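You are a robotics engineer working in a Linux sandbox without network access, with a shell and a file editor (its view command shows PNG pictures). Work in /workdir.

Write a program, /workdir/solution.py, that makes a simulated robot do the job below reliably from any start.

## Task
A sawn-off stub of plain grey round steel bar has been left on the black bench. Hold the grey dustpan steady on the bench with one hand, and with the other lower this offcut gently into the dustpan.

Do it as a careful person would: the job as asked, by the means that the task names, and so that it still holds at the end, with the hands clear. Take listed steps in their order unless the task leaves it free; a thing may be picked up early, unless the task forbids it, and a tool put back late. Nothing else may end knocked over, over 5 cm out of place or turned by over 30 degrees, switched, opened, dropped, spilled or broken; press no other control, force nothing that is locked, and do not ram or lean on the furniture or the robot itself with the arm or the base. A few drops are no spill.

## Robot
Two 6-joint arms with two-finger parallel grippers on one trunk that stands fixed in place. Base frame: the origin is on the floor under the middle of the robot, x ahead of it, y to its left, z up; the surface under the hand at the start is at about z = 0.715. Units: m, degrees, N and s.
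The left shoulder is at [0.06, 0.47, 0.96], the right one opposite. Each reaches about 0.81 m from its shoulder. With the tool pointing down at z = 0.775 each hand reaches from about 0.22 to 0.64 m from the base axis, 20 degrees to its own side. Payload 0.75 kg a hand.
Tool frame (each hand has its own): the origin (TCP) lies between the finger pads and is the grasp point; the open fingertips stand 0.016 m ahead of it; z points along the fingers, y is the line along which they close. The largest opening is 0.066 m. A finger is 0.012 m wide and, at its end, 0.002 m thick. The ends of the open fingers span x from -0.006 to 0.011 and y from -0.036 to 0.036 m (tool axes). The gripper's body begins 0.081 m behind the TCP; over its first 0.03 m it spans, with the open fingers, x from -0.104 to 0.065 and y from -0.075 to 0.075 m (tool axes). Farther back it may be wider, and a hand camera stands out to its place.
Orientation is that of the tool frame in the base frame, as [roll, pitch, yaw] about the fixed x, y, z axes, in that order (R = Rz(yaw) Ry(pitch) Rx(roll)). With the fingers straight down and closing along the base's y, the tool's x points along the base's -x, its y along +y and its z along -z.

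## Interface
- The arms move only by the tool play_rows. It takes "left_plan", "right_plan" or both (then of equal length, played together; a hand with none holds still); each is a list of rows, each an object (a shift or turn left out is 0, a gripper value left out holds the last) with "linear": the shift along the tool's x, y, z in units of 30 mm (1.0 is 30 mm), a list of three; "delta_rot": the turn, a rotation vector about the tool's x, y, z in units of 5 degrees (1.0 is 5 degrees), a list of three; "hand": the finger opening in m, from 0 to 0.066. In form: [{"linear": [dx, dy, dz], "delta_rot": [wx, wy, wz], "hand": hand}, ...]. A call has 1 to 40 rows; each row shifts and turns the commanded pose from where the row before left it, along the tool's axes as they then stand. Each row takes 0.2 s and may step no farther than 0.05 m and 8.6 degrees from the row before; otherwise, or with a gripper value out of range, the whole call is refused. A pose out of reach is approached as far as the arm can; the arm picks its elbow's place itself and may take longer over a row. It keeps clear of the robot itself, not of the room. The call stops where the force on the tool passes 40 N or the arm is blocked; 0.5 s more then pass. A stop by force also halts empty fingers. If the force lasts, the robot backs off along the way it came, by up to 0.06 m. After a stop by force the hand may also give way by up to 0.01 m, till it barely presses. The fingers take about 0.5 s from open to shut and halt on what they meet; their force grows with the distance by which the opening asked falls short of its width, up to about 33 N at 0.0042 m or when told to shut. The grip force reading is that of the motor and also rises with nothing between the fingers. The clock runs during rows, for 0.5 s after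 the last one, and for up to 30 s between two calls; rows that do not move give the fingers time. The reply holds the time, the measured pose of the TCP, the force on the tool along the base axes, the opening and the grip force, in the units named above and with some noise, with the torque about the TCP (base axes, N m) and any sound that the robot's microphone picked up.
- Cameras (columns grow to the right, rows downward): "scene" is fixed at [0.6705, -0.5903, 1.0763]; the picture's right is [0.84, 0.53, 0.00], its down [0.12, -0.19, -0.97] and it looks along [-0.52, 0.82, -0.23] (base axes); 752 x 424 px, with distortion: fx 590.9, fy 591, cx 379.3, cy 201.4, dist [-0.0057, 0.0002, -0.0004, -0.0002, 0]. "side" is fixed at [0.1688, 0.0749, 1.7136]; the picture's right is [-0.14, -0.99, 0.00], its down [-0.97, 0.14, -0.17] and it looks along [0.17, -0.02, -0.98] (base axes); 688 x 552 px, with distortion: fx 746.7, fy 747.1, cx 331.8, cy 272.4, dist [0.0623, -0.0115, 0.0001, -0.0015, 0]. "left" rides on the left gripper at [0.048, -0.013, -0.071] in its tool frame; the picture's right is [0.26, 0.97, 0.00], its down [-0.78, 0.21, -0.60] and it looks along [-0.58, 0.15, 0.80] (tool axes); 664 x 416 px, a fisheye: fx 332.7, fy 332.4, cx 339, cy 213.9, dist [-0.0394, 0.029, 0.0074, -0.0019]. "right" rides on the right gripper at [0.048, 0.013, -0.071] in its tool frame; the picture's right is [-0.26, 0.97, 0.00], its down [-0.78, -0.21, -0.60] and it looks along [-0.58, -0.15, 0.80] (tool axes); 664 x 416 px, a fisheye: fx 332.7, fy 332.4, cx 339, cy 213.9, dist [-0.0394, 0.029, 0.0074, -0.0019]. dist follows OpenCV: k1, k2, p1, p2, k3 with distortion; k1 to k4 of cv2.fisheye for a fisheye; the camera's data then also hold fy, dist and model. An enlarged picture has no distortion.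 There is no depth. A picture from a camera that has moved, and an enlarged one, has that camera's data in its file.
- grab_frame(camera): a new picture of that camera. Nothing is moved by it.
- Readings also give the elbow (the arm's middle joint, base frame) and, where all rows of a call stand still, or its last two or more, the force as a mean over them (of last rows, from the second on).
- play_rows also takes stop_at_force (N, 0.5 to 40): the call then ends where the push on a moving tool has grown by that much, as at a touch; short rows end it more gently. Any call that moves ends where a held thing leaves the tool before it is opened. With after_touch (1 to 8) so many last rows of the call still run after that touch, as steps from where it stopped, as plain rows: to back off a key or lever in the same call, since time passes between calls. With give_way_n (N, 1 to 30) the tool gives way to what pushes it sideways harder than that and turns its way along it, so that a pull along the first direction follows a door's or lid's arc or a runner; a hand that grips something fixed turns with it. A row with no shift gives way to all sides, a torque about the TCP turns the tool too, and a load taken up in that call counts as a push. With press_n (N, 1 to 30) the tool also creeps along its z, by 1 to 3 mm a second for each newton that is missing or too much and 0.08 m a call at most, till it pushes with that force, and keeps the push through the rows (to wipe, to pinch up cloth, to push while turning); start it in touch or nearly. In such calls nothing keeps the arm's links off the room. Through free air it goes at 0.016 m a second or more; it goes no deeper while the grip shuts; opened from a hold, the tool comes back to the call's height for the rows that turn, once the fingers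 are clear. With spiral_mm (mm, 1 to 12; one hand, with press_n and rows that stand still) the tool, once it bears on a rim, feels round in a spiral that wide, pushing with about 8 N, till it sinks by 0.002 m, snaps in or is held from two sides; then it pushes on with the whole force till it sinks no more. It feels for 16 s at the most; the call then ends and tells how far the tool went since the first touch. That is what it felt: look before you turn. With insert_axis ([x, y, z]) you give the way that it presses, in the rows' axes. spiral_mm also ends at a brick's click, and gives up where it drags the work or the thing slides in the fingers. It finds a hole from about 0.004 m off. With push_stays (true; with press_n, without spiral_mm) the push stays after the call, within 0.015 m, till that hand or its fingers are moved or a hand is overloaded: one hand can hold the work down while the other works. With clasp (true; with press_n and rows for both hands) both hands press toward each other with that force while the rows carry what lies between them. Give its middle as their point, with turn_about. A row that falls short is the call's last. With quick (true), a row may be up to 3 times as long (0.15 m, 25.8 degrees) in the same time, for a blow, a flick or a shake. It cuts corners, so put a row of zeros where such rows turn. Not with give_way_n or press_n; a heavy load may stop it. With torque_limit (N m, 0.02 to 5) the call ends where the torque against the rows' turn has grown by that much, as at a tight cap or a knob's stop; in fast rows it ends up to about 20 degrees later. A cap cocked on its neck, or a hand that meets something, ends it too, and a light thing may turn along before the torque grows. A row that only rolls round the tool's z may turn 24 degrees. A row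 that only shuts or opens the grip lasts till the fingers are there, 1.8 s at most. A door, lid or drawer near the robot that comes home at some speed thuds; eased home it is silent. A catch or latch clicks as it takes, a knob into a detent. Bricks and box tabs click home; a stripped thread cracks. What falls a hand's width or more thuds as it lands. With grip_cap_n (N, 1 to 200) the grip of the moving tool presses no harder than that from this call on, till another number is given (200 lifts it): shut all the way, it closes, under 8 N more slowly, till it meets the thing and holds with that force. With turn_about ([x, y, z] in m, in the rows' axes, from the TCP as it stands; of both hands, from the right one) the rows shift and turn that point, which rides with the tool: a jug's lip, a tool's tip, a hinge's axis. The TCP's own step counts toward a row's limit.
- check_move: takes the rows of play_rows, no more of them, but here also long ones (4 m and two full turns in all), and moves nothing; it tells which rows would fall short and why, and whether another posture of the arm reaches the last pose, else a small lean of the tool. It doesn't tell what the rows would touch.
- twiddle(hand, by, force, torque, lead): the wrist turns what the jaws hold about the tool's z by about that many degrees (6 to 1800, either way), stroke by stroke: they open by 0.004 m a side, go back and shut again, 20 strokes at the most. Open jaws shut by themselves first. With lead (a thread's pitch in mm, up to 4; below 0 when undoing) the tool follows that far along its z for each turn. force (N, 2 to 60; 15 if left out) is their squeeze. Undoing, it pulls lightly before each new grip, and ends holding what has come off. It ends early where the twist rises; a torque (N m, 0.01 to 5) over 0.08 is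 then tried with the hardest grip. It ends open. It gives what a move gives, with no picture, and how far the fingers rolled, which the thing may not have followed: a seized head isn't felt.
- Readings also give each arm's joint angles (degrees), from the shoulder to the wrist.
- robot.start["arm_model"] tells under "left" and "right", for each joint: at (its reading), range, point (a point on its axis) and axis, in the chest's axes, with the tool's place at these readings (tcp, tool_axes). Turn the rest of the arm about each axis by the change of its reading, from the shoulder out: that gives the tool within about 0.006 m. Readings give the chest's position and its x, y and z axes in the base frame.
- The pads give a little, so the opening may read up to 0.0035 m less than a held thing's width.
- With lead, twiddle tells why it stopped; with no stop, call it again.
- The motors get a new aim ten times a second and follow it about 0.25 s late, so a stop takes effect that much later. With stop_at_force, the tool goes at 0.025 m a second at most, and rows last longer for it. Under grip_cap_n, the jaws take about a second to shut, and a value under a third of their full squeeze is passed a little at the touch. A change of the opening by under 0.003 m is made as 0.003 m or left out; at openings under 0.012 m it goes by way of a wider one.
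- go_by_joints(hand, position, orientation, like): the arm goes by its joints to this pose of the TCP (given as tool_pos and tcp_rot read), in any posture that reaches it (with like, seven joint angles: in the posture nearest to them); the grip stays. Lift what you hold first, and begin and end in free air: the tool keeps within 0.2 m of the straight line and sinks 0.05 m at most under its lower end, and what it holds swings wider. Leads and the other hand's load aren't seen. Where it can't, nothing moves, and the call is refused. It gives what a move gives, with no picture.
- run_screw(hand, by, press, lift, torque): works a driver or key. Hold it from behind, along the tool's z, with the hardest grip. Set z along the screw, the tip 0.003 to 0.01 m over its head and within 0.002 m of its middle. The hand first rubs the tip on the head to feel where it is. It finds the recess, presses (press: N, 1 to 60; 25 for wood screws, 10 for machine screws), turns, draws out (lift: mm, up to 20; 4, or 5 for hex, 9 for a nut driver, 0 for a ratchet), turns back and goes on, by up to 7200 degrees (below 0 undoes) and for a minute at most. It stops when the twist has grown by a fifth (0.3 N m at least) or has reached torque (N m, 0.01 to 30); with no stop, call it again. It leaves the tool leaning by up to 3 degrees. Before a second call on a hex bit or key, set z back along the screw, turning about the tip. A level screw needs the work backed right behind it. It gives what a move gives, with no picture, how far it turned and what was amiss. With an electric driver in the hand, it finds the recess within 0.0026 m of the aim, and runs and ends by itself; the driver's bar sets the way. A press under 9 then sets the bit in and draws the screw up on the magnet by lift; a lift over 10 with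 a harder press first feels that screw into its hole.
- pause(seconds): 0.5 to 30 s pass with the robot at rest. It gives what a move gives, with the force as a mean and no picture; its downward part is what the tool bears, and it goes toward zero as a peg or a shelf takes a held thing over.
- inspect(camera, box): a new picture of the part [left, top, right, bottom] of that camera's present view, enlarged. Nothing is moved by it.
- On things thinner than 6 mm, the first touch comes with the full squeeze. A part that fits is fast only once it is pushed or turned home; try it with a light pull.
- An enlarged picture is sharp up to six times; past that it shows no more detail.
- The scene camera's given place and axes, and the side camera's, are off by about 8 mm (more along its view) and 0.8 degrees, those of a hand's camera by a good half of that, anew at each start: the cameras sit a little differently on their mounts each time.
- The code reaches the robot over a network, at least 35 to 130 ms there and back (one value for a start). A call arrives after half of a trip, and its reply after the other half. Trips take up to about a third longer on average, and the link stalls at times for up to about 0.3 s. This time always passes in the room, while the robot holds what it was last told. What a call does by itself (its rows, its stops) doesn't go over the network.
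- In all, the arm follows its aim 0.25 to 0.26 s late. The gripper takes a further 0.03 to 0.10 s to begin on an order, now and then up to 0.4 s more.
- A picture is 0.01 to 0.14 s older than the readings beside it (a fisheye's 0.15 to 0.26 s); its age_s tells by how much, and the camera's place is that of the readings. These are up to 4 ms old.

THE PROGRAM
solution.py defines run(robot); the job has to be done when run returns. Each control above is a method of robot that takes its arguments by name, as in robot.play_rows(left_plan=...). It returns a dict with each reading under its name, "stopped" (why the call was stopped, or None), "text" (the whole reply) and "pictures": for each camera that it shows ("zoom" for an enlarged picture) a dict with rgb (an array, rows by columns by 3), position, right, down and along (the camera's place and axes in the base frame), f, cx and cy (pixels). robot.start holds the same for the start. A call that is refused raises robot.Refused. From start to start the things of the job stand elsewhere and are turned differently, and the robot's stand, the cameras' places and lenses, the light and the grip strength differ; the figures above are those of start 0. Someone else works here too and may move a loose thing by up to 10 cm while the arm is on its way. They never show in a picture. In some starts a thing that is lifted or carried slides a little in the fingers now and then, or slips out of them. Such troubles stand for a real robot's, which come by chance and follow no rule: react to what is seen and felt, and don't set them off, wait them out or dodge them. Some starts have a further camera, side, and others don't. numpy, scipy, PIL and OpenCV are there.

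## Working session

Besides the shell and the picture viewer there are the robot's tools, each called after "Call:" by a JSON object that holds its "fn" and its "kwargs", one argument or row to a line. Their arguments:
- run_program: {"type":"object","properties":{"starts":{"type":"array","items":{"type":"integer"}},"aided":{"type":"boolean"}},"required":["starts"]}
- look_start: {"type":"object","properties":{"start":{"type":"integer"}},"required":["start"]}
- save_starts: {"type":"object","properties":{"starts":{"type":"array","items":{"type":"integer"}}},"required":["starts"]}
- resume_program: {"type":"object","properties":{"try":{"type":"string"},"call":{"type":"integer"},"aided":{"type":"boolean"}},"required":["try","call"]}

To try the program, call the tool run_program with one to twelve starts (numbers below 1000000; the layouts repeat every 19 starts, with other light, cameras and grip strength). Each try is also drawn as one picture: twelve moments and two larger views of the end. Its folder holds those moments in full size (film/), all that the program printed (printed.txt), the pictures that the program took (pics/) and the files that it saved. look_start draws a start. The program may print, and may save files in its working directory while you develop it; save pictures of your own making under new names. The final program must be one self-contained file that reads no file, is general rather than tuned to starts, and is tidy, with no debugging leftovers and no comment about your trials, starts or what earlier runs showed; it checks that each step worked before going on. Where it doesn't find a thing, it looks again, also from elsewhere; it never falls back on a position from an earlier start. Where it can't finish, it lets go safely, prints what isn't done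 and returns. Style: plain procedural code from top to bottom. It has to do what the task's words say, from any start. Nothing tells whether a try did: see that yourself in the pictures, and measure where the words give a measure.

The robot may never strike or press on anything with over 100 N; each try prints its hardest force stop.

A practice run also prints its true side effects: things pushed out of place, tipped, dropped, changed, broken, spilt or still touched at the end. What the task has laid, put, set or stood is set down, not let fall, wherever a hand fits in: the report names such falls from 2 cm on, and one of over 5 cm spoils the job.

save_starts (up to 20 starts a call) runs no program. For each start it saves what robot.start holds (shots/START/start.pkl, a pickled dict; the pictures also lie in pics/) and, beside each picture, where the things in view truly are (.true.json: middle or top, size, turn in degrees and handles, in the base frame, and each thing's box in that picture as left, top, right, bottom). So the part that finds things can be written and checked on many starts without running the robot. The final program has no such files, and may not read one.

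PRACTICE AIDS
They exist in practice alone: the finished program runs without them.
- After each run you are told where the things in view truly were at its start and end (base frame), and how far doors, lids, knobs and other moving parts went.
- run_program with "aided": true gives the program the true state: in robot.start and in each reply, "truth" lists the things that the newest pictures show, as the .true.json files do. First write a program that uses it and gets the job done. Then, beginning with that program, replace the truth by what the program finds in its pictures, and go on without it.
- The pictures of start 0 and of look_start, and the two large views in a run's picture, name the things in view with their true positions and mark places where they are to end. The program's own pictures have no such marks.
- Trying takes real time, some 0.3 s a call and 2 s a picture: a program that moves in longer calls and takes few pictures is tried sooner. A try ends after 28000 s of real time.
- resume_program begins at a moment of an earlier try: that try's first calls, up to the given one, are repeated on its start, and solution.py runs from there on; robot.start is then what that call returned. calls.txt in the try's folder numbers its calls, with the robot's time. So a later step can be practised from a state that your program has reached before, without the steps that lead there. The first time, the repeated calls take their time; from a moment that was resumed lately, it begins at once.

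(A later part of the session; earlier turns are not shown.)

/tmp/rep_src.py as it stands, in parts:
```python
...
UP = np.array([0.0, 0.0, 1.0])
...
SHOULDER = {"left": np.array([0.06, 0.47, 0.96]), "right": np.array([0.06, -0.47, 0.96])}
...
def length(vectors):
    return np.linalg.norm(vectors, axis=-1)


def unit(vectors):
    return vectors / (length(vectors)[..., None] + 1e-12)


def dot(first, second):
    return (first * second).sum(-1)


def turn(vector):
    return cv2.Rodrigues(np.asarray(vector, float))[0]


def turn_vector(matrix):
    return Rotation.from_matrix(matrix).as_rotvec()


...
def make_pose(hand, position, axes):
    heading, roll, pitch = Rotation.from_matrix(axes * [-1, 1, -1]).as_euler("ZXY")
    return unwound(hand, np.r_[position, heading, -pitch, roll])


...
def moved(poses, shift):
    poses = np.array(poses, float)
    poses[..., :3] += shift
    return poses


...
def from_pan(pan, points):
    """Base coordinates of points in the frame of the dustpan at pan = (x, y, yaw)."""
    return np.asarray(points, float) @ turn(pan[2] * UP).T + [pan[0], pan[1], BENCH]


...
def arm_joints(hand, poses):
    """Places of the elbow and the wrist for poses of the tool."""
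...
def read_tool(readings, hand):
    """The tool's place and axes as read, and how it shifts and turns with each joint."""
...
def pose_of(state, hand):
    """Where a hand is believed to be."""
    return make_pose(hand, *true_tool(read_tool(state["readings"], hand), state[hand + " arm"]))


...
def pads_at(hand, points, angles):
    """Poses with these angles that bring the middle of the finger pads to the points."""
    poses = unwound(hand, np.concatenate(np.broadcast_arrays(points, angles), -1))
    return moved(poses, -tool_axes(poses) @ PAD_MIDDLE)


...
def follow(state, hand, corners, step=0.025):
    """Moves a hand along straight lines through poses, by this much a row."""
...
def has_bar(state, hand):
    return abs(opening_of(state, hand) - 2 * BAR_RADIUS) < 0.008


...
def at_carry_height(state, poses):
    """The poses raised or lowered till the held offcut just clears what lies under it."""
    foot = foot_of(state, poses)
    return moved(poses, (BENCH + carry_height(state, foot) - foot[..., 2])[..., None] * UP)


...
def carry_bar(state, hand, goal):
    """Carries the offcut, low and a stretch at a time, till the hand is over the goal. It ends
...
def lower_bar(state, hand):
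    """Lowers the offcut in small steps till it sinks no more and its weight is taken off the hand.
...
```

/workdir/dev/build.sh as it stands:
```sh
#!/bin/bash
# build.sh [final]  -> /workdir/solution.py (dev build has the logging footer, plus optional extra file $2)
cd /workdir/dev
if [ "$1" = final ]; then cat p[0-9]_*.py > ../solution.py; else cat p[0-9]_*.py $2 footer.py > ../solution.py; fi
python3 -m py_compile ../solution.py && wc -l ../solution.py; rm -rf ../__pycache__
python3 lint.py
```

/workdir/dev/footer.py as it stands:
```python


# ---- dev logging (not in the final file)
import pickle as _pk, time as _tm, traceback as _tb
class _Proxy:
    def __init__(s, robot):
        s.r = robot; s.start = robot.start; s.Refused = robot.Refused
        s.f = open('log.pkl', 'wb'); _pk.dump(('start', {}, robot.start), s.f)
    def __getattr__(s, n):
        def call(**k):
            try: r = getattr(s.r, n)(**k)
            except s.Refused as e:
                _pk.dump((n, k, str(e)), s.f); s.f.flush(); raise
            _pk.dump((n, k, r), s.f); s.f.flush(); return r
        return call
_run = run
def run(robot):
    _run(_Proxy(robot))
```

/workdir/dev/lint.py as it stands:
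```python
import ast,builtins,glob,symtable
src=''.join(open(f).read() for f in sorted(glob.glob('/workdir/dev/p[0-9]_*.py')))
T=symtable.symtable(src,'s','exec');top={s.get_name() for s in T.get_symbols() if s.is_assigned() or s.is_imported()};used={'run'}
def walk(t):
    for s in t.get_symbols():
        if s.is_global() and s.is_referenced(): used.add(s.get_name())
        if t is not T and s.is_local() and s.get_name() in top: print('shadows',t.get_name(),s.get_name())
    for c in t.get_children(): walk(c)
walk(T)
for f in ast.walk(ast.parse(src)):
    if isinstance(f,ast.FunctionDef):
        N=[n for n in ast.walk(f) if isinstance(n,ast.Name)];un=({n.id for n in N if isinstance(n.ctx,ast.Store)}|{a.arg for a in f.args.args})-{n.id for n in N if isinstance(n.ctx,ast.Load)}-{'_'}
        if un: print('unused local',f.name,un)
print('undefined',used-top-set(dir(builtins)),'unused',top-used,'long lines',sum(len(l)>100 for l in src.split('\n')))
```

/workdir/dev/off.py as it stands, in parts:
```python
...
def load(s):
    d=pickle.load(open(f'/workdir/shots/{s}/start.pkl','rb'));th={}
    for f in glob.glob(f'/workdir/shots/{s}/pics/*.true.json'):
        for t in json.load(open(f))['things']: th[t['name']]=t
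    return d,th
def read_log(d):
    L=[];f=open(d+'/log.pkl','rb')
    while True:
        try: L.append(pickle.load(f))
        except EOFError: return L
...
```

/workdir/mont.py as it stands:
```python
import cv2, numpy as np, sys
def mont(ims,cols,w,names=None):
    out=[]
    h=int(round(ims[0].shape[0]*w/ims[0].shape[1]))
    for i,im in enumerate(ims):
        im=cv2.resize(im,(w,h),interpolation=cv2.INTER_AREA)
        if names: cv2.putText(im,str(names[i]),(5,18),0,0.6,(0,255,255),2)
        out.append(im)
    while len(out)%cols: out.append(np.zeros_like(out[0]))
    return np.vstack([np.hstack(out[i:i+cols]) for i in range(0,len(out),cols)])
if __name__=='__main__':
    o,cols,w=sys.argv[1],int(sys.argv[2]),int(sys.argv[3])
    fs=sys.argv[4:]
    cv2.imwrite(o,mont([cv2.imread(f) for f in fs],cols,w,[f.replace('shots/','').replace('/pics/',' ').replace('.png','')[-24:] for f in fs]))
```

```bash
cd /workdir/dev; python3 brief.py '015_*' | cut -c1-200; export OMP_NUM_THREADS=1; (Q=1 LO=30 HI=84 python3 replay.py 015_start41 | grep -E "load|PRINT|plan|find_bar|LOWER" | cut -c1-110 > /tmp/a.txt) & Q=1 LO=28 HI=60 python3 replay.py 015_start43 | grep -E "load|PRINT|plan|find_bar|LOWER" | cut -c1-110; wait; echo; cat /tmp/a.txt;  echo; Q=1 LO=28 HI=80 python3 replay.py 015_start40 | grep -E "load|PRINT|plan|find_bar|LOWER" | cut -c1-110
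```

```text
015_start40  pan dz0 t0 [ 1. -1.  0.] bar zmax 41 tmax 1 end [55. 60.] 0 l25.3/10N r43.8/33N [41  the held thing left the tool] r43.8/33N [59  the held thing left the tool] r44.3/34N
015_start41  pan dz0 t0 [ 1. -1.  0.] bar zmax 41 tmax 91 end [70. 38.] 90 l25.5/10N r44.5/34N r44.1/32N [65  the held thing left the tool] r44.1/33N
015_start43  pan dz0 t0 [3. 1. 0.] bar zmax 60 tmax 4 end [ 8. 20.] 1 l2.9/13N r44.2/32N [52  the force on the tool passed its limit at 40 N (the readings are from after the stop)] [56  the force on t
015_start45  pan dz0 t0 [-1.  0.  1.] bar zmax 40 tmax 3 end [ 56. -20.] 1 l21.8/10N r44.4/33N
015_start46  pan dz0 t0 [1. 0. 0.] bar zmax 40 tmax 2 end [ 52. -40.] 1 l21.9/10N r44.3/33N
015_start49  pan dz1 t0 [-1. -2.  1.] bar zmax 57 tmax 3 end [40. 56.] 0 l29.3/10N r44.4/28N
015_start52  pan dz1 t0 [ 3. -2. -1.] bar zmax 39 tmax 2 end [54. 44.] 0 l21.8/11N r44.6/28N
015_start54  pan dz0 t0 [1. 0. 0.] bar zmax 41 tmax 2 end [ 53. -38.] 1 l21.9/10N r44.6/28N
015_start55  pan dz0 t0 [-4.  1.  1.] bar zmax 39 tmax 2 end [ 69. -16.] 0 l21.8/10N r44.2/33N
015_start56  pan dz0 t0 [-2. -2. -1.] bar zmax 44 tmax 4 end [43. 57.] 1 l2.8/14N r44.0/32N
015_start57  pan dz0 t0 [-2. -1. -1.] bar zmax 61 tmax 2 end [ 70. -57.] 0 l25.3/10N r44.6/21N
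32 find_bar True 0.7s 323,-279,745 -0.0,0.0,1.0 barE -4.4,0.9,-0.0 tilt 0 foot 0 sc 0.88/1.00/0 ri 0.76/1.00/0
32 plan 0.9s cost 2.00 right hold 55,-121,24,0,-30,0 pick 90,25,0 spot 25,20,40 73,25,0
43  load None 5.5,0.2,10.4 lean 1.9,0.0 foot 27.4 inpan -347,20 barE -6.6,5.7,-0.9 tilt 2 foot 27
45  load None 5.3,0.4,10.7 lean 1.2,0.8 foot 43.1 inpan -256,-49 barE -7.3,6.0,-0.4 tilt 2 foot 43
47  load None 5.3,0.2,10.6 lean 1.7,-0.1 foot 28.9 inpan -193,-98 barE -7.4,6.3,0.6 tilt 2 foot 28
49  load None 5.5,-0.1,10.6 lean 1.1,1.1 foot 56.8 inpan -96,-78 barE -6.5,2.8,-2.6 tilt 2 foot 59
51  load None 5.8,-0.2,9.3 lean -0.1,0.4 foot 61.4 inpan 9,-42 barE -6.8,0.8,0.6 tilt 2 foot 60
52 PRINT A move was stopped in row 8 (right hand): the force on the tool passed its limit at 40 N (the reading
53  load None 5.0,-0.2,10.5 lean 0.3,1.4 foot 2.3 inpan 23,13 barE -5.7,1.5,-1.2 tilt 1 foot 4
55  load None 4.6,0.0,11.6 lean 1.9,4.6 foot 1.4 inpan 11,18 barE -5.5,3.3,-1.8 tilt 4 foot 3
56 PRINT A move was stopped in row 3 (right hand): the force on the tool passed its limit at 40 N (the reading
59 LOWER_BAR True t 100.3

34  load None 20.5,-1.0,32.8 lean 0.6,-0.1 foot -1.3 inpan 253,249 barE 0.7,6.4,-1.0 tilt 0 foot 0
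35  load None 20.6,-1.2,32.7 lean 0.3,-0.2 foot -1.2 inpan 253,249 barE 0.9,6.2,-1.1 tilt 0 foot 0
43 LOWER_BAR True t 71.6
45 PRINT Setback: the offcut was not lowered into the dustpan.
49 find_bar True 1.0s 302,-227,745 0.0,0.0,1.0 barE 0.3,1.8,-0.1 tilt 0 foot 0 ri 0.82/1.00/0 sc 0.70/1.00/0 s
49 plan 0.8s cost 0.80 right hold -111,0,48,180,0,-15 pick -20,25,0 spot 55,20,40 37,25,0
64  load None 8.8,-0.0,11.8 lean -1.2,2.4 foot 20.4 inpan 250,250 barE 1.6,3.9,-0.6 tilt 2 foot 21
65 PRINT A move was stopped in row 12 (right hand): the held thing left the tool
67 PRINT Setback: the offcut was not lowered into the dustpan.
71 find_bar True 3.1s 348,-106,737 -0.6,-0.8,-0.0 barE 0.1,1.9,-0.5 tilt 90 foot -9 si 0.94/1.00/0 sc 0.62/1.0
71 plan 0.8s cost 1.03 right hold -111,0,48,180,0,-15 pick 50,18,0 spot 70,40,26 37,18,0
81  load None 5.3,-0.2,5.6 lean -36.4,-44.2 foot 13.5 inpan 146,185 barE 2.4,2.7,-0.8 tilt 91 foot 6
83  load None 5.8,-0.6,5.5 lean -36.5,-44.1 foot 28.4 inpan 146,185 barE 2.5,2.5,-1.0 tilt 91 foot 21

40  load None 6.6,0.2,9.6 lean 1.0,-0.4 foot 37.5 inpan 233,385 barE -0.2,3.9,-0.1 tilt 1 foot 37
41 PRINT A move was stopped in row 11 (right hand): the held thing left the tool
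43 PRINT Setback: the offcut was not lowered into the dustpan.
47 find_bar True 0.8s 263,-220,745 0.0,0.0,1.0 barE -0.4,0.7,-0.2 tilt 0 foot 0 sc 0.88/1.00/0 ri 0.79/1.00/0 
47 plan 0.8s cost 1.65 right hold -83,0,45,180,15,-15 pick 110,32,0 spot 55,60,40 76,32,0
58  load None 6.7,0.1,9.0 lean 1.2,1.4 foot 31.0 inpan 212,319 barE 0.3,4.1,-0.3 tilt 1 foot 31
59 PRINT A move was stopped in row 10 (right hand): the held thing left the tool
61 PRINT Setback: the offcut was not lowered into the dustpan.
65 find_bar True 0.9s 269,-150,745 0.0,-0.0,1.0 barE -0.0,1.6,-0.3 tilt 0 foot 0 si 0.88/1.00/0 ri 0.88/1.00/0
65 plan 1.0s cost 1.65 right hold -83,0,45,180,15,-15 pick 100,32,0 spot 55,60,40 76,32,0
75  load None 5.9,0.0,8.6 lean 1.2,1.6 foot 25.3 inpan 191,255 barE -0.5,3.9,0.1 tilt 1 foot 26
77  load None 6.1,-0.2,8.7 lean 1.0,-1.1 foot 39.3 inpan 179,144 barE 0.6,2.3,-1.1 tilt 1 foot 41
79  load None 6.6,-0.1,9.1 lean 1.1,0.9 foot 25.8 inpan 108,74 barE 2.1,0.6,-0.7 tilt 1 foot 27
```

```bash
cd /workdir/dev; cat > t23.py <<'EOF'
# commanded vs measured motion of a hand: t23.py run lo hi [hand]
from off import *
def track(d,h):
    L=read_log(d);r0=L[0][2];p,A=read_tool(r0,h)[:2];out=[];T={}
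    for i,(n,k,r) in enumerate(L):
        if isinstance(r,str): continue
        for t in r.get('truth',[]): T[t['name']]=t
        if n!='play_rows' or h+'_plan' not in k: continue
        p0=p.copy();zs=[]
        for row in k[h+'_plan']:
            p=p+A@np.array(row.get('linear',[0,0,0]))*.03;A=A@turn(np.radians(np.array(row.get('delta_rot',[0,0,0]))*5.));zs.append(p[2]-p0[2])
        m,B=read_tool(r,h)[:2]
        out.append(dict(i=i,step=p-p0,lead=p-m,m=m,F=np.array(r[h+'_wrist_force']),rot=np.degrees(turn_vector(A@B.T)),zs=np.array(zs),stop=r['stopped'],w=r[h+'_gripper_width'],span=length(arm_joints(h,make_pose(h,m,B))[1]-SHOULDER[h]),t=r['clock'],q=r[h+'_joint angles']))
        if r['stopped']: p,A=m,B
    return out
if __name__=='__main__':
  for o in track('/workdir/runs/'+sys.argv[1],(sys.argv+['right'])[4]):
    if int(sys.argv[2])<=o['i']<=int(sys.argv[3]): print(o['i'],o['t'],'step',(o['step']*1000).round(),'at',(o['m']*1000).round(),'lead',(o['lead']*1000).round(),o['rot'].round(),'F',o['F'].round(),'span %.3f'%o['span'],'STOP' if o['stop'] else '',(o['zs'][:-2]*1000).round() if os.environ.get('Z') else '')
EOF
Z=1 python3 t23.py 015_start43 40 60; echo; python3 t23.py 014_start48 67 91
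```

```text
41 71.7 step [0. 0. 0.] at [ 320. -277.  752.] lead [ 2. -3. -4.] [-1.  0. -0.] F [-9. -5.  7.] span 0.285  [0. 0. 0.]
42 73.9 step [ 0.  0. 42.] at [ 316. -279.  780.] lead [6. 0. 9.] [ 0. -1. -1.] F [  7.   5. -19.] span 0.286  [ 7. 14. 21. 28. 35. 42.]
44 77.7 step [63. 99.  7.] at [ 381. -183.  796.] lead [4. 3. 1.] [ 0. -0. -0.] F [-13.  -9.  -4.] span 0.409  [1. 1. 1. 1. 2. 2. 2. 2. 2. 7.]
46 81.5 step [47. 71. -8.] at [ 426. -114.  784.] lead [7. 4. 4.] [ 1. -1. -1.] F [-11. -10.  -1.] span 0.446  [-12.  -9.  -6.  -5.  -4.  -4.  -4.  -3.  -3.  -8.]
48 85.5 step [-30. 105.  38.] at [399. -10. 818.] lead [4. 5. 8.] [ 1. -1. -0.] F [-10. -13.  -4.] span 0.490  [ 9. 13. 15. 17. 18. 19. 20. 21. 27. 32. 38.]
50 89.5 step [-45. 107.   5.] at [356.  96. 821.] lead [ 2.  6. 10.] [ 1. -1. -0.] F [-12. -26.  -5.] span 0.556  [ 5. 10. 10. 11. 11. 11. 12. 11. 11. 11.  5.]
52 92.5 step [-64.  11. -11.] at [298. 107. 763.] lead [-4.  6. 57.] [ 5. -2.  5.] F [-10. -24.   1.] span 0.548 STOP [ -5. -13. -21. -28. -24. -20. -17. -14. -11.]
54 95.0 step [ 0.  0. 49.] at [295.  95. 763.] lead [ 4. 12. 49.] [ 4. -2.  0.] F [  9.  25. -23.] span 0.549  [12. 25. 37. 49.]
56 96.8 step [-2. -4. 61.] at [293.  92. 763.] lead [  3.  11. 111.] [ 5. -2.  0.] F [ 0.  1. -2.] span 0.549 STOP [12. 25. 37. 49. 61.]
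57 98.0 step [ 0.  0. -2.] at [294.  93. 762.] lead [-0. -1. -2.] [-0.  0. -0.] F [3. 7. 2.] span 0.549  [-2.]
58 99.2 step [-0. -0. -2.] at [294.  93. 762.] lead [-0. -1. -3.] [-0.  0. -0.] F [-2. -3.  3.] span 0.549  [-2.]
59 100.3 step [-0. -0. -2.] at [294.  94. 762.] lead [-1. -2. -5.] [-0.  0.  0.] F [-1. -2.  4.] span 0.549  [-2.]
60 102.1 step [0. 0. 0.] at [294.  95. 762.] lead [-1. -3. -5.] [-1.  0.  0.] F [2. 6. 3.] span 0.549  [0. 0. 0.]

67 126.5 step [-1.  0.  1.] at [314.   4. 755.] lead [-1. -1. -6.] [-0.  0. -0.] F [-5. -9.  6.] span 0.449  
68 128.3 step [0. 0. 0.] at [314.   6. 756.] lead [-1. -3. -6.] [-1.  0. -0.] F [-1. -3.  5.] span 0.449  
69 130.5 step [ 0.  1. 42.] at [308.  -4. 764.] lead [ 5.  7. 28.] [ 2. -1. -0.] F [  7.  12. -21.] span 0.448  
71 133.2 step [-1. -2. 53.] at [307.  -5. 815.] lead [ 4.  6. 29.] [ 2. -2. -0.] F [  5.   8. -18.] span 0.448  
73 137.2 step [ -3. 102.  13.] at [306.  97. 849.] lead [2. 6. 8.] [ 1. -0.  0.] F [-10. -21.  -4.] span 0.516  
75 140.5 step [  1.  44. -50.] at [308. 142. 798.] lead [1. 6. 9.] [ 1. -0. -0.] F [-10. -26.  -2.] span 0.553  
77 142.7 step [  0.   0. -11.] at [309. 143. 790.] lead [0. 6. 7.] [ 1. -0. -0.] F [ -6. -11.  -1.] span 0.554  
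78 144.3 step [ 0.  0. -7.] at [308. 142. 781.] lead [1. 6. 8.] [ 1. -0. -0.] F [ -7. -16.  -1.] span 0.554  
79 145.6 step [ 0.  0. -4.] at [308. 142. 776.] lead [1. 6. 9.] [ 2. -0. -0.] F [-11. -23.   0.] span 0.555  
80 146.8 step [ 0.  0. -2.] at [309. 143. 776.] lead [1. 5. 7.] [ 1. -0.  0.] F [-3. -8. -1.] span 0.555  
81 147.9 step [ 0.  0. -2.] at [309. 143. 774.] lead [0. 5. 7.] [ 1. -0.  0.] F [ -5. -11.  -0.] span 0.555  
82 149.1 step [ 0.  0. -2.] at [309. 144. 773.] lead [0. 5. 6.] [ 1. -0.  0.] F [-3. -7. -1.] span 0.555  
83 150.3 step [ 0.  0. -2.] at [309. 144. 772.] lead [0. 4. 5.] [1. 0. 0.] F [-0.  1. -1.] span 0.555  
84 151.4 step [-0.  0. -2.] at [309. 143. 769.] lead [1. 5. 6.] [ 1. -0.  0.] F [-3. -8. -0.] span 0.555  
85 152.6 step [ 0.  0. -2.] at [308. 143. 766.] lead [1. 6. 8.] [ 1. -0.  0.] F [ -7. -15.  -1.] span 0.555  
86 153.7 step [ 0.  0. -2.] at [308. 142. 763.] lead [1. 6. 8.] [ 1. -0.  0.] F [ -6. -16.   0.] span 0.555  
87 154.9 step [ 0.  0. -2.] at [308. 143. 762.] lead [1. 6. 7.] [ 1. -0.  0.] F [ -7. -16.   1.] span 0.555  
88 156.0 step [ 0.  0. -2.] at [308. 144. 762.] lead [1. 5. 6.] [ 1. -0.  0.] F [ -8. -18.   1.] span 0.556  
89 157.2 step [ 0.  0. -2.] at [309. 144. 762.] lead [0. 5. 3.] [ 1. -0.  0.] F [-10. -23.   3.] span 0.556  
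90 158.3 step [ 0.  0. -2.] at [309. 146. 762.] lead [-0.  3.  2.] [ 1. -0.  0.] F [ -8. -22.   4.] span 0.556  
91 159.9 step [0. 0. 0.] at [310. 148. 765.] lead [-1.  1. -2.] [0. 0. 0.] F [ -6. -18.   4.] span 0.557  
```

```bash
cd /workdir/dev; cat > t24.py <<'EOF'
# loaded moves: shoulder lag vs reach
from t23 import *
def sh(h,p,A):
    e,w=arm_joints(h,make_pose(h,p,A));return np.degrees(np.arccos(unit(e-SHOULDER[h])[2])),np.degrees(np.arccos(dot(unit(e-SHOULDER[h]),unit(w-e))))
if __name__=='__main__':
  rows=[]
  for d in sorted(glob.glob('/workdir/runs/0*')):
    if not os.path.exists(d+'/log.pkl') or int(d.split('/')[-1][:3])<7: continue
    L=read_log(d);prev=None
    for o in track(d,'right'):
        m,B=read_tool(L[o['i']][2],'right')[:2];a=np.array(sh('right',m,B));c=np.array(sh('right',m+o['lead'],turn(np.radians(o['rot']))@B))
        if .04<o['w']<.05 and prev is not None and length(o['step'])>.012: rows.append((d[-11:],o['i'],length((m-SHOULDER['right'])[:2]),o['span'],*(a-prev),*(a-c),o['lead'][2],bool(o['stop']),o['q'][1]))
        prev=a
  pickle.dump(rows,open('/tmp/rows.pkl','wb'))
  for r in sorted(rows,key=lambda r:r[2]):
    if r[6]>1.2 or r[9]: print(r[0],r[1],'reach %.3f span %.3f dsh %.1f del %.1f lagsh %.1f lagel %.1f'%r[2:8],'leadz %.0f'%(r[8]*1000),'STOP'*r[9])
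EOF
python3 t24.py; python3 - <<'EOF'
import sys;sys.path.append('/workdir/dev')
from t23 import *
for o in track('/workdir/runs/015_start43','right'):
    if 46<=o['i']<=57: print(o['i'],o['q'])
EOF
```

```text
009_start13 32 reach 0.233 span 0.267 dsh -2.8 del -0.1 lagsh 1.7 lagel 0.1 leadz 8 
009_start13 30 reach 0.234 span 0.267 dsh -3.4 del 0.2 lagsh 1.8 lagel -0.0 leadz 8 
/007_start7 46 reach 0.237 span 0.268 dsh -3.7 del 0.2 lagsh 1.9 lagel -0.3 leadz 7 
014_start51 39 reach 0.240 span 0.263 dsh -8.3 del -0.0 lagsh 1.7 lagel 0.2 leadz 8 
010_start18 35 reach 0.259 span 0.248 dsh -8.5 del 0.2 lagsh 1.6 lagel -0.1 leadz 6 
010_start23 47 reach 0.261 span 0.284 dsh -6.6 del 1.0 lagsh 1.7 lagel -0.4 leadz 6 
010_start16 49 reach 0.263 span 0.238 dsh -9.2 del 0.2 lagsh 1.5 lagel -0.3 leadz 5 
/008_start2 37 reach 0.263 span 0.261 dsh -3.6 del -0.1 lagsh 1.5 lagel 0.4 leadz 7 
015_start40 39 reach 0.264 span 0.267 dsh -8.0 del -0.0 lagsh 1.2 lagel -0.0 leadz 5 
/008_start2 36 reach 0.264 span 0.260 dsh -4.6 del 0.1 lagsh 1.5 lagel 0.3 leadz 7 
011_start22 34 reach 0.267 span 0.256 dsh -7.3 del 0.6 lagsh 1.7 lagel -0.2 leadz 6 
011_start22 92 reach 0.275 span 0.255 dsh -8.1 del 0.1 lagsh 2.1 lagel -0.2 leadz 8 
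014_start42 38 reach 0.298 span 0.302 dsh -5.9 del 0.9 lagsh 1.4 lagel -0.3 leadz 6 
/009_start4 36 reach 0.298 span 0.282 dsh -4.1 del 0.5 lagsh 1.7 lagel -0.2 leadz 7 
/009_start4 34 reach 0.298 span 0.284 dsh -3.3 del 0.5 lagsh 1.9 lagel -0.5 leadz 8 
015_start40 57 reach 0.317 span 0.288 dsh -6.3 del -0.1 lagsh 1.9 lagel -0.3 leadz 10 
015_start43 42 reach 0.319 span 0.286 dsh -6.0 del -0.2 lagsh 1.6 lagel 0.2 leadz 9 
/008_start5 38 reach 0.320 span 0.287 dsh -2.6 del -0.0 lagsh 1.7 lagel 0.4 leadz 10 
010_start17 31 reach 0.320 span 0.339 dsh -4.4 del 0.4 lagsh 2.0 lagel -0.4 leadz 10 
011_start35 74 reach 0.321 span 0.338 dsh -4.4 del 0.5 lagsh 1.7 lagel -0.4 leadz 8 
/008_start5 37 reach 0.322 span 0.287 dsh -3.3 del 0.1 lagsh 1.7 lagel 0.3 leadz 10 
011_start35 26 reach 0.323 span 0.356 dsh -5.8 del 0.3 lagsh 1.9 lagel -0.7 leadz 9 
015_start54 42 reach 0.324 span 0.296 dsh -5.6 del -0.1 lagsh 2.2 lagel -0.2 leadz 11 
015_start55 41 reach 0.326 span 0.341 dsh -5.6 del -0.1 lagsh 2.0 lagel -0.3 leadz 10 
015_start56 46 reach 0.329 span 0.297 dsh -5.5 del -0.1 lagsh 1.8 lagel 0.2 leadz 10 
015_start45 44 reach 0.329 span 0.277 dsh -6.3 del 0.5 lagsh 2.2 lagel -0.2 leadz 11 
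011_start26 72 reach 0.330 span 0.343 dsh -4.3 del 0.2 lagsh 2.7 lagel -0.5 leadz 13 
011_start26 20 reach 0.333 span 0.368 dsh -3.7 del 1.0 lagsh 2.4 lagel -0.5 leadz 14 
011_start33 81 reach 0.336 span 0.369 dsh -3.9 del 0.5 lagsh 2.2 lagel -0.3 leadz 12 
/008_start3 41 reach 0.336 span 0.313 dsh -2.9 del -0.0 lagsh 2.1 lagel 0.2 leadz 13 
014_start47 53 reach 0.338 span 0.315 dsh -5.6 del 0.4 lagsh 2.1 lagel -0.5 leadz 11 
/008_start3 40 reach 0.338 span 0.313 dsh -2.4 del -0.2 lagsh 2.1 lagel 0.1 leadz 12 
011_start33 19 reach 0.338 span 0.345 dsh -4.3 del 0.8 lagsh 1.9 lagel -0.2 leadz 10 
015_start41 33 reach 0.339 span 0.306 dsh -5.1 del -0.1 lagsh 1.8 lagel -0.2 leadz 10 
009_start11 33 reach 0.340 span 0.309 dsh -3.3 del 0.0 lagsh 1.9 lagel -0.2 leadz 10 
014_start44 48 reach 0.340 span 0.300 dsh -5.7 del -0.0 lagsh 1.7 lagel -0.1 leadz 10 
009_start11 31 reach 0.340 span 0.309 dsh -2.4 del -0.1 lagsh 2.0 lagel -0.3 leadz 10 
015_start41 63 reach 0.341 span 0.323 dsh -4.4 del -0.1 lagsh 1.9 lagel 0.0 leadz 12 
015_start52 48 reach 0.342 span 0.277 dsh -6.8 del 0.4 lagsh 2.0 lagel -0.3 leadz 10 
011_start35 99 reach 0.343 span 0.334 dsh -6.4 del 0.5 lagsh 2.0 lagel -0.3 leadz 11 
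010_start14 44 reach 0.343 span 0.278 dsh -6.3 del 0.3 lagsh 2.2 lagel -0.3 leadz 11 
015_start49 45 reach 0.343 span 0.303 dsh -6.6 del 0.3 lagsh 1.9 lagel -0.4 leadz 10 
/009_start6 42 reach 0.346 span 0.346 dsh -2.7 del 0.0 lagsh 1.9 lagel 0.0 leadz 12 
/009_start6 40 reach 0.347 span 0.346 dsh -2.3 del -0.0 lagsh 2.0 lagel -0.1 leadz 12 
010_start14 69 reach 0.347 span 0.287 dsh -7.3 del -0.0 lagsh 2.0 lagel -0.1 leadz 12 
/008_start5 58 reach 0.347 span 0.313 dsh -2.3 del -0.1 lagsh 2.0 lagel 0.1 leadz 13 
/008_start5 57 reach 0.348 span 0.313 dsh -3.2 del 0.1 lagsh 2.1 lagel 0.1 leadz 13 
/008_start6 32 reach 0.349 span 0.336 dsh -3.0 del -0.0 lagsh 1.4 lagel -0.3 leadz 8 
013_start29 46 reach 0.351 span 0.352 dsh -4.5 del 0.7 lagsh 1.9 lagel -0.3 leadz 11 
013_start27 46 reach 0.355 span 0.372 dsh -3.7 del 0.4 lagsh 2.0 lagel -0.2 leadz 12 
014_start50 41 reach 0.360 span 0.327 dsh -4.8 del 0.3 lagsh 2.1 lagel -0.2 leadz 12 
/008_start8 43 reach 0.360 span 0.360 dsh -3.0 del 0.2 lagsh 1.9 lagel -0.2 leadz 11 
015_start46 50 reach 0.360 span 0.287 dsh -6.5 del 0.5 lagsh 1.6 lagel -0.0 leadz 9 
014_start58 57 reach 0.364 span 0.397 dsh -3.6 del 0.6 lagsh 2.5 lagel -0.1 leadz 16 
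013_start34 56 reach 0.368 span 0.380 dsh -9.7 del 16.2 lagsh 2.0 lagel -0.1 leadz 13 
/007_start1 32 reach 0.373 span 0.314 dsh -3.4 del 0.1 lagsh 1.9 lagel -0.2 leadz 12 
/007_start1 31 reach 0.374 span 0.315 dsh -2.4 del -0.1 lagsh 2.0 lagel -0.3 leadz 12 
010_start20 39 reach 0.374 span 0.298 dsh -6.0 del 0.4 lagsh 2.0 lagel -0.1 leadz 12 
015_start40 74 reach 0.376 span 0.319 dsh -5.2 del 0.2 lagsh 2.0 lagel -0.1 leadz 13 
008_start10 42 reach 0.380 span 0.312 dsh -3.5 del 0.1 lagsh 2.1 lagel -0.1 leadz 13 
008_start10 41 reach 0.380 span 0.312 dsh -2.3 del 0.0 lagsh 1.9 lagel -0.1 leadz 12 
014_start48 43 reach 0.383 span 0.312 dsh -6.8 del 0.3 lagsh 2.0 lagel 0.1 leadz 13 
014_start53 40 reach 0.387 span 0.312 dsh -4.6 del 11.4 lagsh 2.0 lagel -0.1 leadz 13 
/008_start9 41 reach 0.393 span 0.313 dsh -3.5 del 0.3 lagsh 2.2 lagel -0.2 leadz 13 
/008_start9 40 reach 0.393 span 0.315 dsh -2.4 del 0.4 lagsh 1.8 lagel -0.2 leadz 11 
013_start28 49 reach 0.397 span 0.309 dsh -6.6 del 0.8 lagsh 2.2 lagel 0.2 leadz 14 
010_start15 239 reach 0.398 span 0.441 dsh -2.5 del 1.0 lagsh 2.5 lagel -0.6 leadz 15 
010_start15 103 reach 0.402 span 0.446 dsh -2.3 del 0.4 lagsh 2.8 lagel -0.6 leadz 18 
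010_start15 207 reach 0.403 span 0.466 dsh -2.3 del 1.1 lagsh 2.6 lagel -0.5 leadz 17 
010_start15 209 reach 0.403 span 0.465 dsh -2.5 del 0.1 lagsh 2.5 lagel -0.5 leadz 17 
010_start15 141 reach 0.405 span 0.460 dsh -4.6 del 0.5 lagsh 2.6 lagel -0.2 leadz 17 
010_start15 37 reach 0.405 span 0.445 dsh -2.7 del 1.1 lagsh 2.2 lagel 0.2 leadz 17 
010_start15 74 reach 0.405 span 0.462 dsh -3.7 del 0.4 lagsh 2.6 lagel -0.1 leadz 18 
010_start15 178 reach 0.408 span 0.446 dsh -4.4 del 0.5 lagsh 2.7 lagel -0.5 leadz 17 
009_start11 60 reach 0.415 span 0.398 dsh -3.7 del -0.0 lagsh 2.6 lagel -0.1 leadz 19 
009_start11 58 reach 0.415 span 0.397 dsh -0.9 del -0.1 lagsh 2.6 lagel -0.1 leadz 18 
013_start34 54 reach 0.423 span 0.443 dsh -2.4 del 0.5 lagsh 2.8 lagel -0.5 leadz 19 
010_start12 38 reach 0.423 span 0.357 dsh -3.6 del -0.1 lagsh 2.3 lagel -0.2 leadz 16 
013_start34 58 reach 0.427 span 0.360 dsh -2.5 del 4.8 lagsh 2.4 lagel -0.3 leadz 17 
014_start53 38 reach 0.444 span 0.362 dsh -3.2 del 0.4 lagsh 2.4 lagel -0.1 leadz 18 
014_start53 36 reach 0.445 span 0.364 dsh -3.6 del 0.2 lagsh 2.5 lagel -0.3 leadz 18 
013_start34 38 reach 0.445 span 0.363 dsh -3.6 del 0.3 lagsh 2.5 lagel -0.3 leadz 18 
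014_start51 45 reach 0.452 span 0.444 dsh 1.4 del 1.3 lagsh 1.8 lagel -0.3 leadz 13 
014_start51 47 reach 0.452 span 0.435 dsh -3.5 del 2.7 lagsh 3.3 lagel -0.6 leadz 23 
015_start41 80 reach 0.459 span 0.409 dsh -2.7 del -0.0 lagsh 2.6 lagel 0.1 leadz 22 
015_start41 82 reach 0.459 span 0.409 dsh -2.0 del -0.1 lagsh 2.6 lagel -0.0 leadz 22 
/007_start0 40 reach 0.473 span 0.397 dsh -1.7 del 0.1 lagsh 2.3 lagel 0.3 leadz 20 
/007_start0 39 reach 0.473 span 0.397 dsh -2.9 del 0.5 lagsh 2.2 lagel 0.2 leadz 19 
/009_start4 41 reach 0.487 span 0.452 dsh -0.0 del -0.2 lagsh 1.4 lagel 0.3 leadz 14 
015_start57 45 reach 0.494 span 0.437 dsh -1.8 del 0.1 lagsh 2.9 lagel -0.3 leadz 23 
015_start57 43 reach 0.494 span 0.438 dsh -2.4 del 0.0 lagsh 2.8 lagel -0.4 leadz 22 
013_start28 65 reach 0.513 span 0.410 dsh -2.9 del 0.8 lagsh 3.0 lagel 0.0 leadz 27 
013_start28 67 reach 0.514 span 0.409 dsh -2.8 del 0.3 lagsh 3.1 lagel -0.1 leadz 28 
014_start48 71 reach 0.527 span 0.448 dsh -6.6 del 0.0 lagsh 3.1 lagel 0.4 leadz 29 
014_start48 69 reach 0.528 span 0.448 dsh -1.8 del 0.4 lagsh 3.1 lagel 0.1 leadz 28 
015_start43 56 reach 0.609 span 0.549 dsh 0.0 del -0.1 lagsh 10.3 lagel 1.2 leadz 111 STOP
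015_start43 54 reach 0.612 span 0.549 dsh -0.3 del -0.5 lagsh 4.6 lagel 0.0 leadz 49 
010_start23 59 reach 0.617 span 0.516 dsh -0.1 del 0.0 lagsh 3.3 lagel 0.9 leadz 42 
015_start49 53 reach 0.621 span 0.524 dsh -0.0 del 3.8 lagsh 3.3 lagel -0.4 leadz 35 
015_start56 56 reach 0.622 span 0.539 dsh -0.1 del 4.8 lagsh 4.0 lagel -0.3 leadz 43 
015_start43 52 reach 0.624 span 0.548 dsh 3.8 del 3.8 lagsh 8.0 lagel -5.6 leadz 57 STOP
009_start11 69 reach 0.624 span 0.544 dsh -0.1 del 0.1 lagsh 2.9 lagel 0.9 leadz 38 
011_start33 89 reach 0.631 span 0.554 dsh 9.3 del -19.4 lagsh 1.3 lagel 0.2 leadz 16 
/009_start6 51 reach 0.633 span 0.561 dsh 0.1 del 5.5 lagsh 4.1 lagel -0.1 leadz 45 STOP
014_start58 65 reach 0.663 span 0.563 dsh 9.6 del -16.8 lagsh 1.8 lagel 0.8 leadz 26 
010_start23 68 reach 0.665 span 0.549 dsh 0.2 del 0.1 lagsh 5.5 lagel -0.5 leadz 65 STOP
010_start23 66 reach 0.668 span 0.549 dsh -0.1 del -0.5 lagsh 1.9 lagel 0.4 leadz 26 
010_start23 67 reach 0.668 span 0.549 dsh -0.0 del 0.0 lagsh 3.6 lagel -0.1 leadz 43 
014_start42 48 reach 0.684 span 0.563 dsh 0.1 del 2.2 lagsh 3.1 lagel -0.1 leadz 39 
46 [39.2, 35.7, 0.0, 96.5, 25.6, 31.5, -61.5]
48 [53.2, 38.6, 0.0, 83.1, 1.9, 34.0, -12.3]
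50 [63.7, 51.4, 0.0, 57.9, -5.8, 46.0, 3.9]
52 [68.2, 55.1, 0.0, 61.7, -2.9, 40.7, -3.7]
54 [68.1, 54.8, 0.0, 61.3, -2.7, 45.7, -4.1]
56 [68.1, 54.7, 0.0, 61.2, -2.6, 46.9, -4.2]
57 [68.1, 54.8, 0.0, 61.2, -2.6, 46.5, -4.2]
```

```bash
cd /workdir/dev
cat > x_lift.py <<'EOF'

def place_bar(state, plan):
    hand = plan["carrier"]
    follow(state, hand, [moved(pose_of(state, hand), 0.042 * UP)], 0.008)
    goal = pads_at(hand, from_pan(state["pan"], plan["spot"]), plan["place"])
    out = (goal[:3] - SHOULDER[hand]) * [1, 1, 0]
    for r in (0.52, 0.54, 0.555, 0.57, 0.585, 0.60):
        g = moved(goal, unit(out) * r - out)
        if r == 0.52: carry_bar(state, hand, g)
        if not has_bar(state, hand): return False
        follow(state, hand, [at_carry_height(state, g)], 0.008)
        follow(state, hand, [moved(pose_of(state, hand), 0.045 * UP)], 0.008)
        follow(state, hand, [moved(pose_of(state, hand), -0.045 * UP)], 0.008)
    follow(state, hand, [at_carry_height(state, goal)], 0.008)
    return lower_bar(state, hand)
EOF
./build.sh dev x_lift.py
```

```text
1336 ../solution.py
undefined set() unused set() long lines 1
```

Call:
{"fn": "run_program", "kwargs": {
  "starts": [7,9,16],
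  "aided": true
}}

```text
start 7: the program ran to its end; ended at 155 s after 90 calls; force stops 0; side effects: none; picture: runs/016_start7/film.png
truly, at the start (base frame, m): dustpan middle [0.374, 0.157, 0.747], turned -84.0 degrees; steel blank middle [0.339, -0.281, 0.745], turned 60.0 degrees; flanged bushing middle [0.53, -0.144, 0.732], turned -90.0 degrees; flanged bushing middle [0.53, -0.195, 0.732], turned -50.0 degrees; pocket tray middle [0.505, -0.22, 0.723], turned -90.0 degrees; flanged bushing middle [0.53, -0.245, 0.732], turned -10.0 degrees
truly, at the end (base frame, m): dustpan middle [0.375, 0.157, 0.747], turned -84.0 degrees; steel blank middle [0.364, 0.095, 0.749], turned 40.0 degrees; pocket tray middle [0.505, -0.22, 0.723], turned -90.0 degrees; flanged bushing middle [0.53, -0.195, 0.732], turned -50.0 degrees; flanged bushing middle [0.53, -0.245, 0.732], turned -10.0 degrees; flanged bushing middle [0.53, -0.144, 0.732], turned -90.0 degrees
truly, parts that move: bench scale tare button slides from 0 (shut) to 2 (open) mm: -0 at the start, -0 to -0 on the way, -0 at the end; gauge lifting lever turns from 0 (shut) to 60 (open) degrees: 0 at the start, 0 to 0 on the way, 0 at the end; gauge power button slides from 0 (shut) to 3 (open) mm: -0 at the start, -0 to -0 on the way, -0 at the end
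Done: the offcut was lowered into the dustpan and is seen there.

start 9: the program ran to its end; ended at 167 s after 85 calls; force stops 0; side effects: none; picture: runs/016_start9/film.png
truly, at the start (base frame, m): dustpan middle [0.41, 0.216, 0.747], turned -97.0 degrees; steel blank middle [0.307, -0.156, 0.745], turned 56.0 degrees; flanged bushing middle [0.491, -0.094, 0.732], turned -90.0 degrees; flanged bushing middle [0.491, -0.145, 0.732], turned -50.0 degrees; pocket tray middle [0.466, -0.17, 0.723], turned -90.0 degrees; flanged bushing middle [0.491, -0.195, 0.732], turned -10.0 degrees; marker pen middle [0.596, -0.16, 0.724], turned -82.0 degrees; hex key middle [0.656, -0.18, 0.717], turned -102.0 degrees; flanged bushing middle [0.805, 0.317, 0.799], turned -71.0 degrees; drip mat middle [0.705, 0.492, 0.718], its own corners [[0.649, 0.612, 0.72], [0.651, 0.371, 0.718], [0.762, 0.374, 0.718], [0.757, 0.612, 0.72]], 98% lying open
truly, at the end (base frame, m): dustpan middle [0.406, 0.217, 0.747], turned -97.0 degrees; steel blank middle [0.347, 0.16, 0.749], turned -16.0 degrees; pocket tray middle [0.466, -0.17, 0.723], turned -90.0 degrees; flanged bushing middle [0.491, -0.094, 0.732], turned -90.0 degrees; flanged bushing middle [0.491, -0.145, 0.732], turned -50.0 degrees; flanged bushing middle [0.491, -0.195, 0.732], turned -10.0 degrees; marker pen middle [0.596, -0.16, 0.724], turned -82.0 degrees; hex key middle [0.656, -0.18, 0.717], turned -102.0 degrees
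truly, parts that move: bench scale tare button slides from 0 (shut) to 2 (open) mm: -0 at the start, -0 to -0 on the way, -0 at the end
Setback: the offcut was not gripped.
Done: the offcut was lowered into the dustpan and is seen there.

start 16: the program ran to its end; ended at 145 s after 78 calls; force stops 0; side effects: none; picture: runs/016_start16/film.png
truly, at the start (base frame, m): dustpan middle [0.341, 0.153, 0.747], turned -76.0 degrees; steel blank middle [0.295, -0.241, 0.745], turned 76.0 degrees; pocket tray middle [0.465, -0.17, 0.723], turned -90.0 degrees; flanged bushing middle [0.49, -0.145, 0.732], turned -50.0 degrees; flanged bushing middle [0.49, -0.094, 0.732], turned -90.0 degrees; flanged bushing middle [0.49, -0.195, 0.732], turned -10.0 degrees; marker pen middle [0.595, -0.16, 0.724], turned -82.0 degrees
truly, at the end (base frame, m): dustpan middle [0.339, 0.152, 0.747], turned -75.0 degrees; steel blank middle [0.313, 0.085, 0.749], turned 34.0 degrees; pocket tray middle [0.465, -0.17, 0.723], turned -90.0 degrees; flanged bushing middle [0.49, -0.195, 0.732], turned -10.0 degrees; flanged bushing middle [0.49, -0.145, 0.732], turned -50.0 degrees; flanged bushing middle [0.49, -0.094, 0.732], turned -90.0 degrees; bench scale tare button middle [0.434, -0.465, 0.734], slid to -0.0 (shut 0.0, open 0.002)
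truly, parts that move: bench scale tare button slides from 0 (shut) to 2 (open) mm: -0 at the start, -0 to -0 on the way, -0 at the end
Done: the offcut was lowered into the dustpan and is seen there.
```

```bash
cd /workdir/dev; python3 t24.py | grep 016_ | awk '$4>0.5'; python3 - <<'EOF'
import pickle,numpy as np
R=pickle.load(open('/tmp/rows.pkl','rb'))
A=np.array([r[2:9] for r in R if r[4]>1.0 and not r[9]])
for lo in np.arange(.3,.7,.05):
    m=(A[:,0]>lo)&(A[:,0]<lo+.05)
    print('%.2f n%d lead'%(lo,m.sum()),np.percentile(A[m,6]*1000,[5,50,95]).round(),'lagsh',np.percentile(A[m,4],[5,50,95]).round(1),'lagel',np.percentile(A[m,5],[5,50,95]).round(1))
EOF
python3 t23.py 014_start58 63 81 | cut -c1-120
```

```text
/016_start7 55 reach 0.506 span 0.412 dsh -3.2 del -0.3 lagsh 2.7 lagel 1.1 leadz 29 
/016_start9 49 reach 0.509 span 0.385 dsh -0.0 del -0.1 lagsh 4.7 lagel 3.8 leadz 48 
016_start16 41 reach 0.510 span 0.442 dsh -1.6 del -2.3 lagsh 3.3 lagel 0.7 leadz 33 
/016_start9 50 reach 0.510 span 0.387 dsh 5.6 del -0.6 lagsh 3.9 lagel 3.0 leadz 38 
/016_start9 52 reach 0.519 span 0.403 dsh -3.9 del -0.1 lagsh 4.8 lagel 8.5 leadz 73 
/016_start9 51 reach 0.524 span 0.403 dsh -0.0 del -3.9 lagsh 3.3 lagel 7.5 leadz 51 
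/016_start9 53 reach 0.527 span 0.406 dsh 3.6 del -0.6 lagsh 2.8 lagel 7.2 leadz 47 
/016_start7 58 reach 0.532 span 0.436 dsh -2.6 del -0.3 lagsh 3.1 lagel 0.8 leadz 34 
016_start16 44 reach 0.532 span 0.463 dsh -1.5 del -1.8 lagsh 3.4 lagel 0.6 leadz 35 
016_start16 47 reach 0.545 span 0.476 dsh -1.8 del -1.4 lagsh 3.3 lagel 0.7 leadz 36 
/016_start7 61 reach 0.547 span 0.451 dsh -2.7 del -0.1 lagsh 3.1 lagel 0.7 leadz 34 
/016_start9 55 reach 0.549 span 0.432 dsh -3.0 del -0.1 lagsh 3.7 lagel 9.6 leadz 74 
/016_start9 54 reach 0.555 span 0.432 dsh 1.8 del -6.8 lagsh 1.8 lagel 8.3 leadz 47 
/016_start9 58 reach 0.556 span 0.447 dsh -0.1 del -0.3 lagsh 5.9 lagel 10.2 leadz 101 
/016_start9 56 reach 0.556 span 0.434 dsh 3.3 del -0.4 lagsh 1.8 lagel 8.4 leadz 48 
/016_start7 64 reach 0.557 span 0.467 dsh -0.4 del -0.8 lagsh 4.8 lagel 0.7 leadz 52 
016_start16 50 reach 0.559 span 0.490 dsh -0.4 del -1.4 lagsh 4.7 lagel 0.5 leadz 50 
/016_start7 67 reach 0.570 span 0.482 dsh -0.0 del -0.3 lagsh 5.5 lagel 0.8 leadz 60 
/016_start9 57 reach 0.570 span 0.446 dsh 1.6 del -3.3 lagsh 1.4 lagel 9.0 leadz 47 
/016_start9 61 reach 0.572 span 0.463 dsh -0.0 del -0.1 lagsh 5.8 lagel 10.6 leadz 106 
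/016_start9 59 reach 0.574 span 0.450 dsh 1.2 del -1.1 lagsh 1.8 lagel 8.9 leadz 51 
016_start16 53 reach 0.575 span 0.506 dsh -0.1 del -1.5 lagsh 5.1 lagel 0.1 leadz 53 
/016_start9 60 reach 0.587 span 0.462 dsh 1.1 del -3.4 lagsh 1.4 lagel 9.2 leadz 50 
/016_start7 70 reach 0.587 span 0.497 dsh 0.0 del -0.7 lagsh 5.1 lagel 0.6 leadz 58 
/016_start9 64 reach 0.588 span 0.478 dsh -0.1 del -0.2 lagsh 5.4 lagel 10.4 leadz 105 
016_start16 56 reach 0.590 span 0.519 dsh -0.1 del -1.7 lagsh 4.8 lagel 0.3 leadz 52 
/016_start9 62 reach 0.591 span 0.467 dsh 0.6 del -1.4 lagsh 1.2 lagel 9.1 leadz 50 
0.30 n4 lead [-1. -0.  1.] lagsh [-0.5 -0.3 -0. ] lagel [0.4 0.5 0.9]
0.35 n8 lead [-1.  0.  2.] lagsh [-0.4 -0.2 -0.1] lagel [0.2 0.6 0.8]
0.40 n23 lead [-1.  2.  5.] lagsh [-0.4 -0.1  0.5] lagel [0.4 0.6 0.9]
0.45 n25 lead [0. 2. 7.] lagsh [-0.4 -0.2  0.6] lagel [0.2 0.6 1.2]
0.50 n38 lead [ 2.  5. 15.] lagsh [-0.4  0.2  1.2] lagel [0.2 0.6 3.1]
0.55 n38 lead [ 3.  7. 48.] lagsh [-0.2  0.2  1.8] lagel [-0.1  0.8  8.9]
0.60 n48 lead [ 6.  9. 13.] lagsh [0.1 0.4 0.8] lagel [-0.1  0.7  1.3]
0.65 n36 lead [ 8. 10. 19.] lagsh [0.  0.4 0.9] lagel [0.2 0.7 1.3]
63 123.0 step [-14. 117.  39.] at [409.  30. 821.] lead [ 4.  7. 13.] [ 2. -1. -1.] F [-16. -19.  -2.] span 0.524  
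65 127.0 step [-41.  88.   1.] at [370. 116. 808.] lead [ 2.  8. 26.] [ 3. -1.  0.] F [-2. -5. -8.] span 0.563  
67 129.6 step [  0.   1. -17.] at [370. 118. 802.] lead [ 2.  7. 15.] [ 2. -1.  0.] F [ -8. -14.  -1.] span 0.564  
68 131.7 step [  0.   1. -15.] at [370. 119. 788.] lead [ 2.  7. 15.] [ 2. -1.  0.] F [ -7. -14.   0.] span 0.564  
69 133.3 step [ 0.  0. -9.] at [370. 119. 779.] lead [ 2.  7. 15.] [ 2. -1.  0.] F [ -8. -10.  -2.] span 0.564  
70 134.7 step [ 0.  0. -5.] at [369. 118. 771.] lead [ 3.  8. 18.] [ 2. -1.  0.] F [-12. -23.  -0.] span 0.564  
71 135.9 step [ 0.  0. -2.] at [370. 118. 770.] lead [ 3.  8. 17.] [ 2. -1.  0.] F [-11. -20.   1.] span 0.564  
72 137.1 step [ 0.  0. -2.] at [370. 119. 768.] lead [ 3.  8. 17.] [ 2. -1.  0.] F [-11. -18.  -1.] span 0.564  
73 138.3 step [ 0.  0. -2.] at [370. 118. 765.] lead [ 3.  8. 18.] [ 2. -1. -0.] F [-15. -25.   0.] span 0.564  
74 139.5 step [ 0.  0. -2.] at [370. 118. 763.] lead [ 3.  8. 18.] [ 2. -1. -0.] F [-14. -24.   1.] span 0.564  
75 140.7 step [ 0.  0. -2.] at [370. 119. 763.] lead [ 3.  8. 16.] [ 2. -1.  0.] F [-12. -20.   1.] span 0.565  
76 142.1 step [ 0.  0. -2.] at [370. 119. 760.] lead [ 3.  8. 17.] [ 2. -1. -0.] F [-11. -18.   0.] span 0.565  
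77 143.3 step [ 0.  0. -2.] at [370. 120. 760.] lead [ 3.  7. 15.] [ 2. -1.  0.] F [-3. -7. -1.] span 0.565  
78 144.5 step [ 0.  0. -2.] at [370. 119. 756.] lead [ 3.  8. 17.] [ 2. -1.  0.] F [-14. -25.   1.] span 0.565  
79 145.7 step [ 0.  0. -2.] at [370. 120. 756.] lead [ 3.  7. 15.] [ 2. -1.  0.] F [ -8. -13.   1.] span 0.566  
80 147.0 step [ 0.  0. -2.] at [371. 121. 756.] lead [ 2.  6. 13.] [ 2. -1. -0.] F [-16. -26.   3.] span 0.566  
81 148.2 step [ 0.  0. -2.] at [371. 122. 756.] lead [ 2.  6. 11.] [ 2. -1. -0.] F [ -9. -16.   2.] span 0.566  
```

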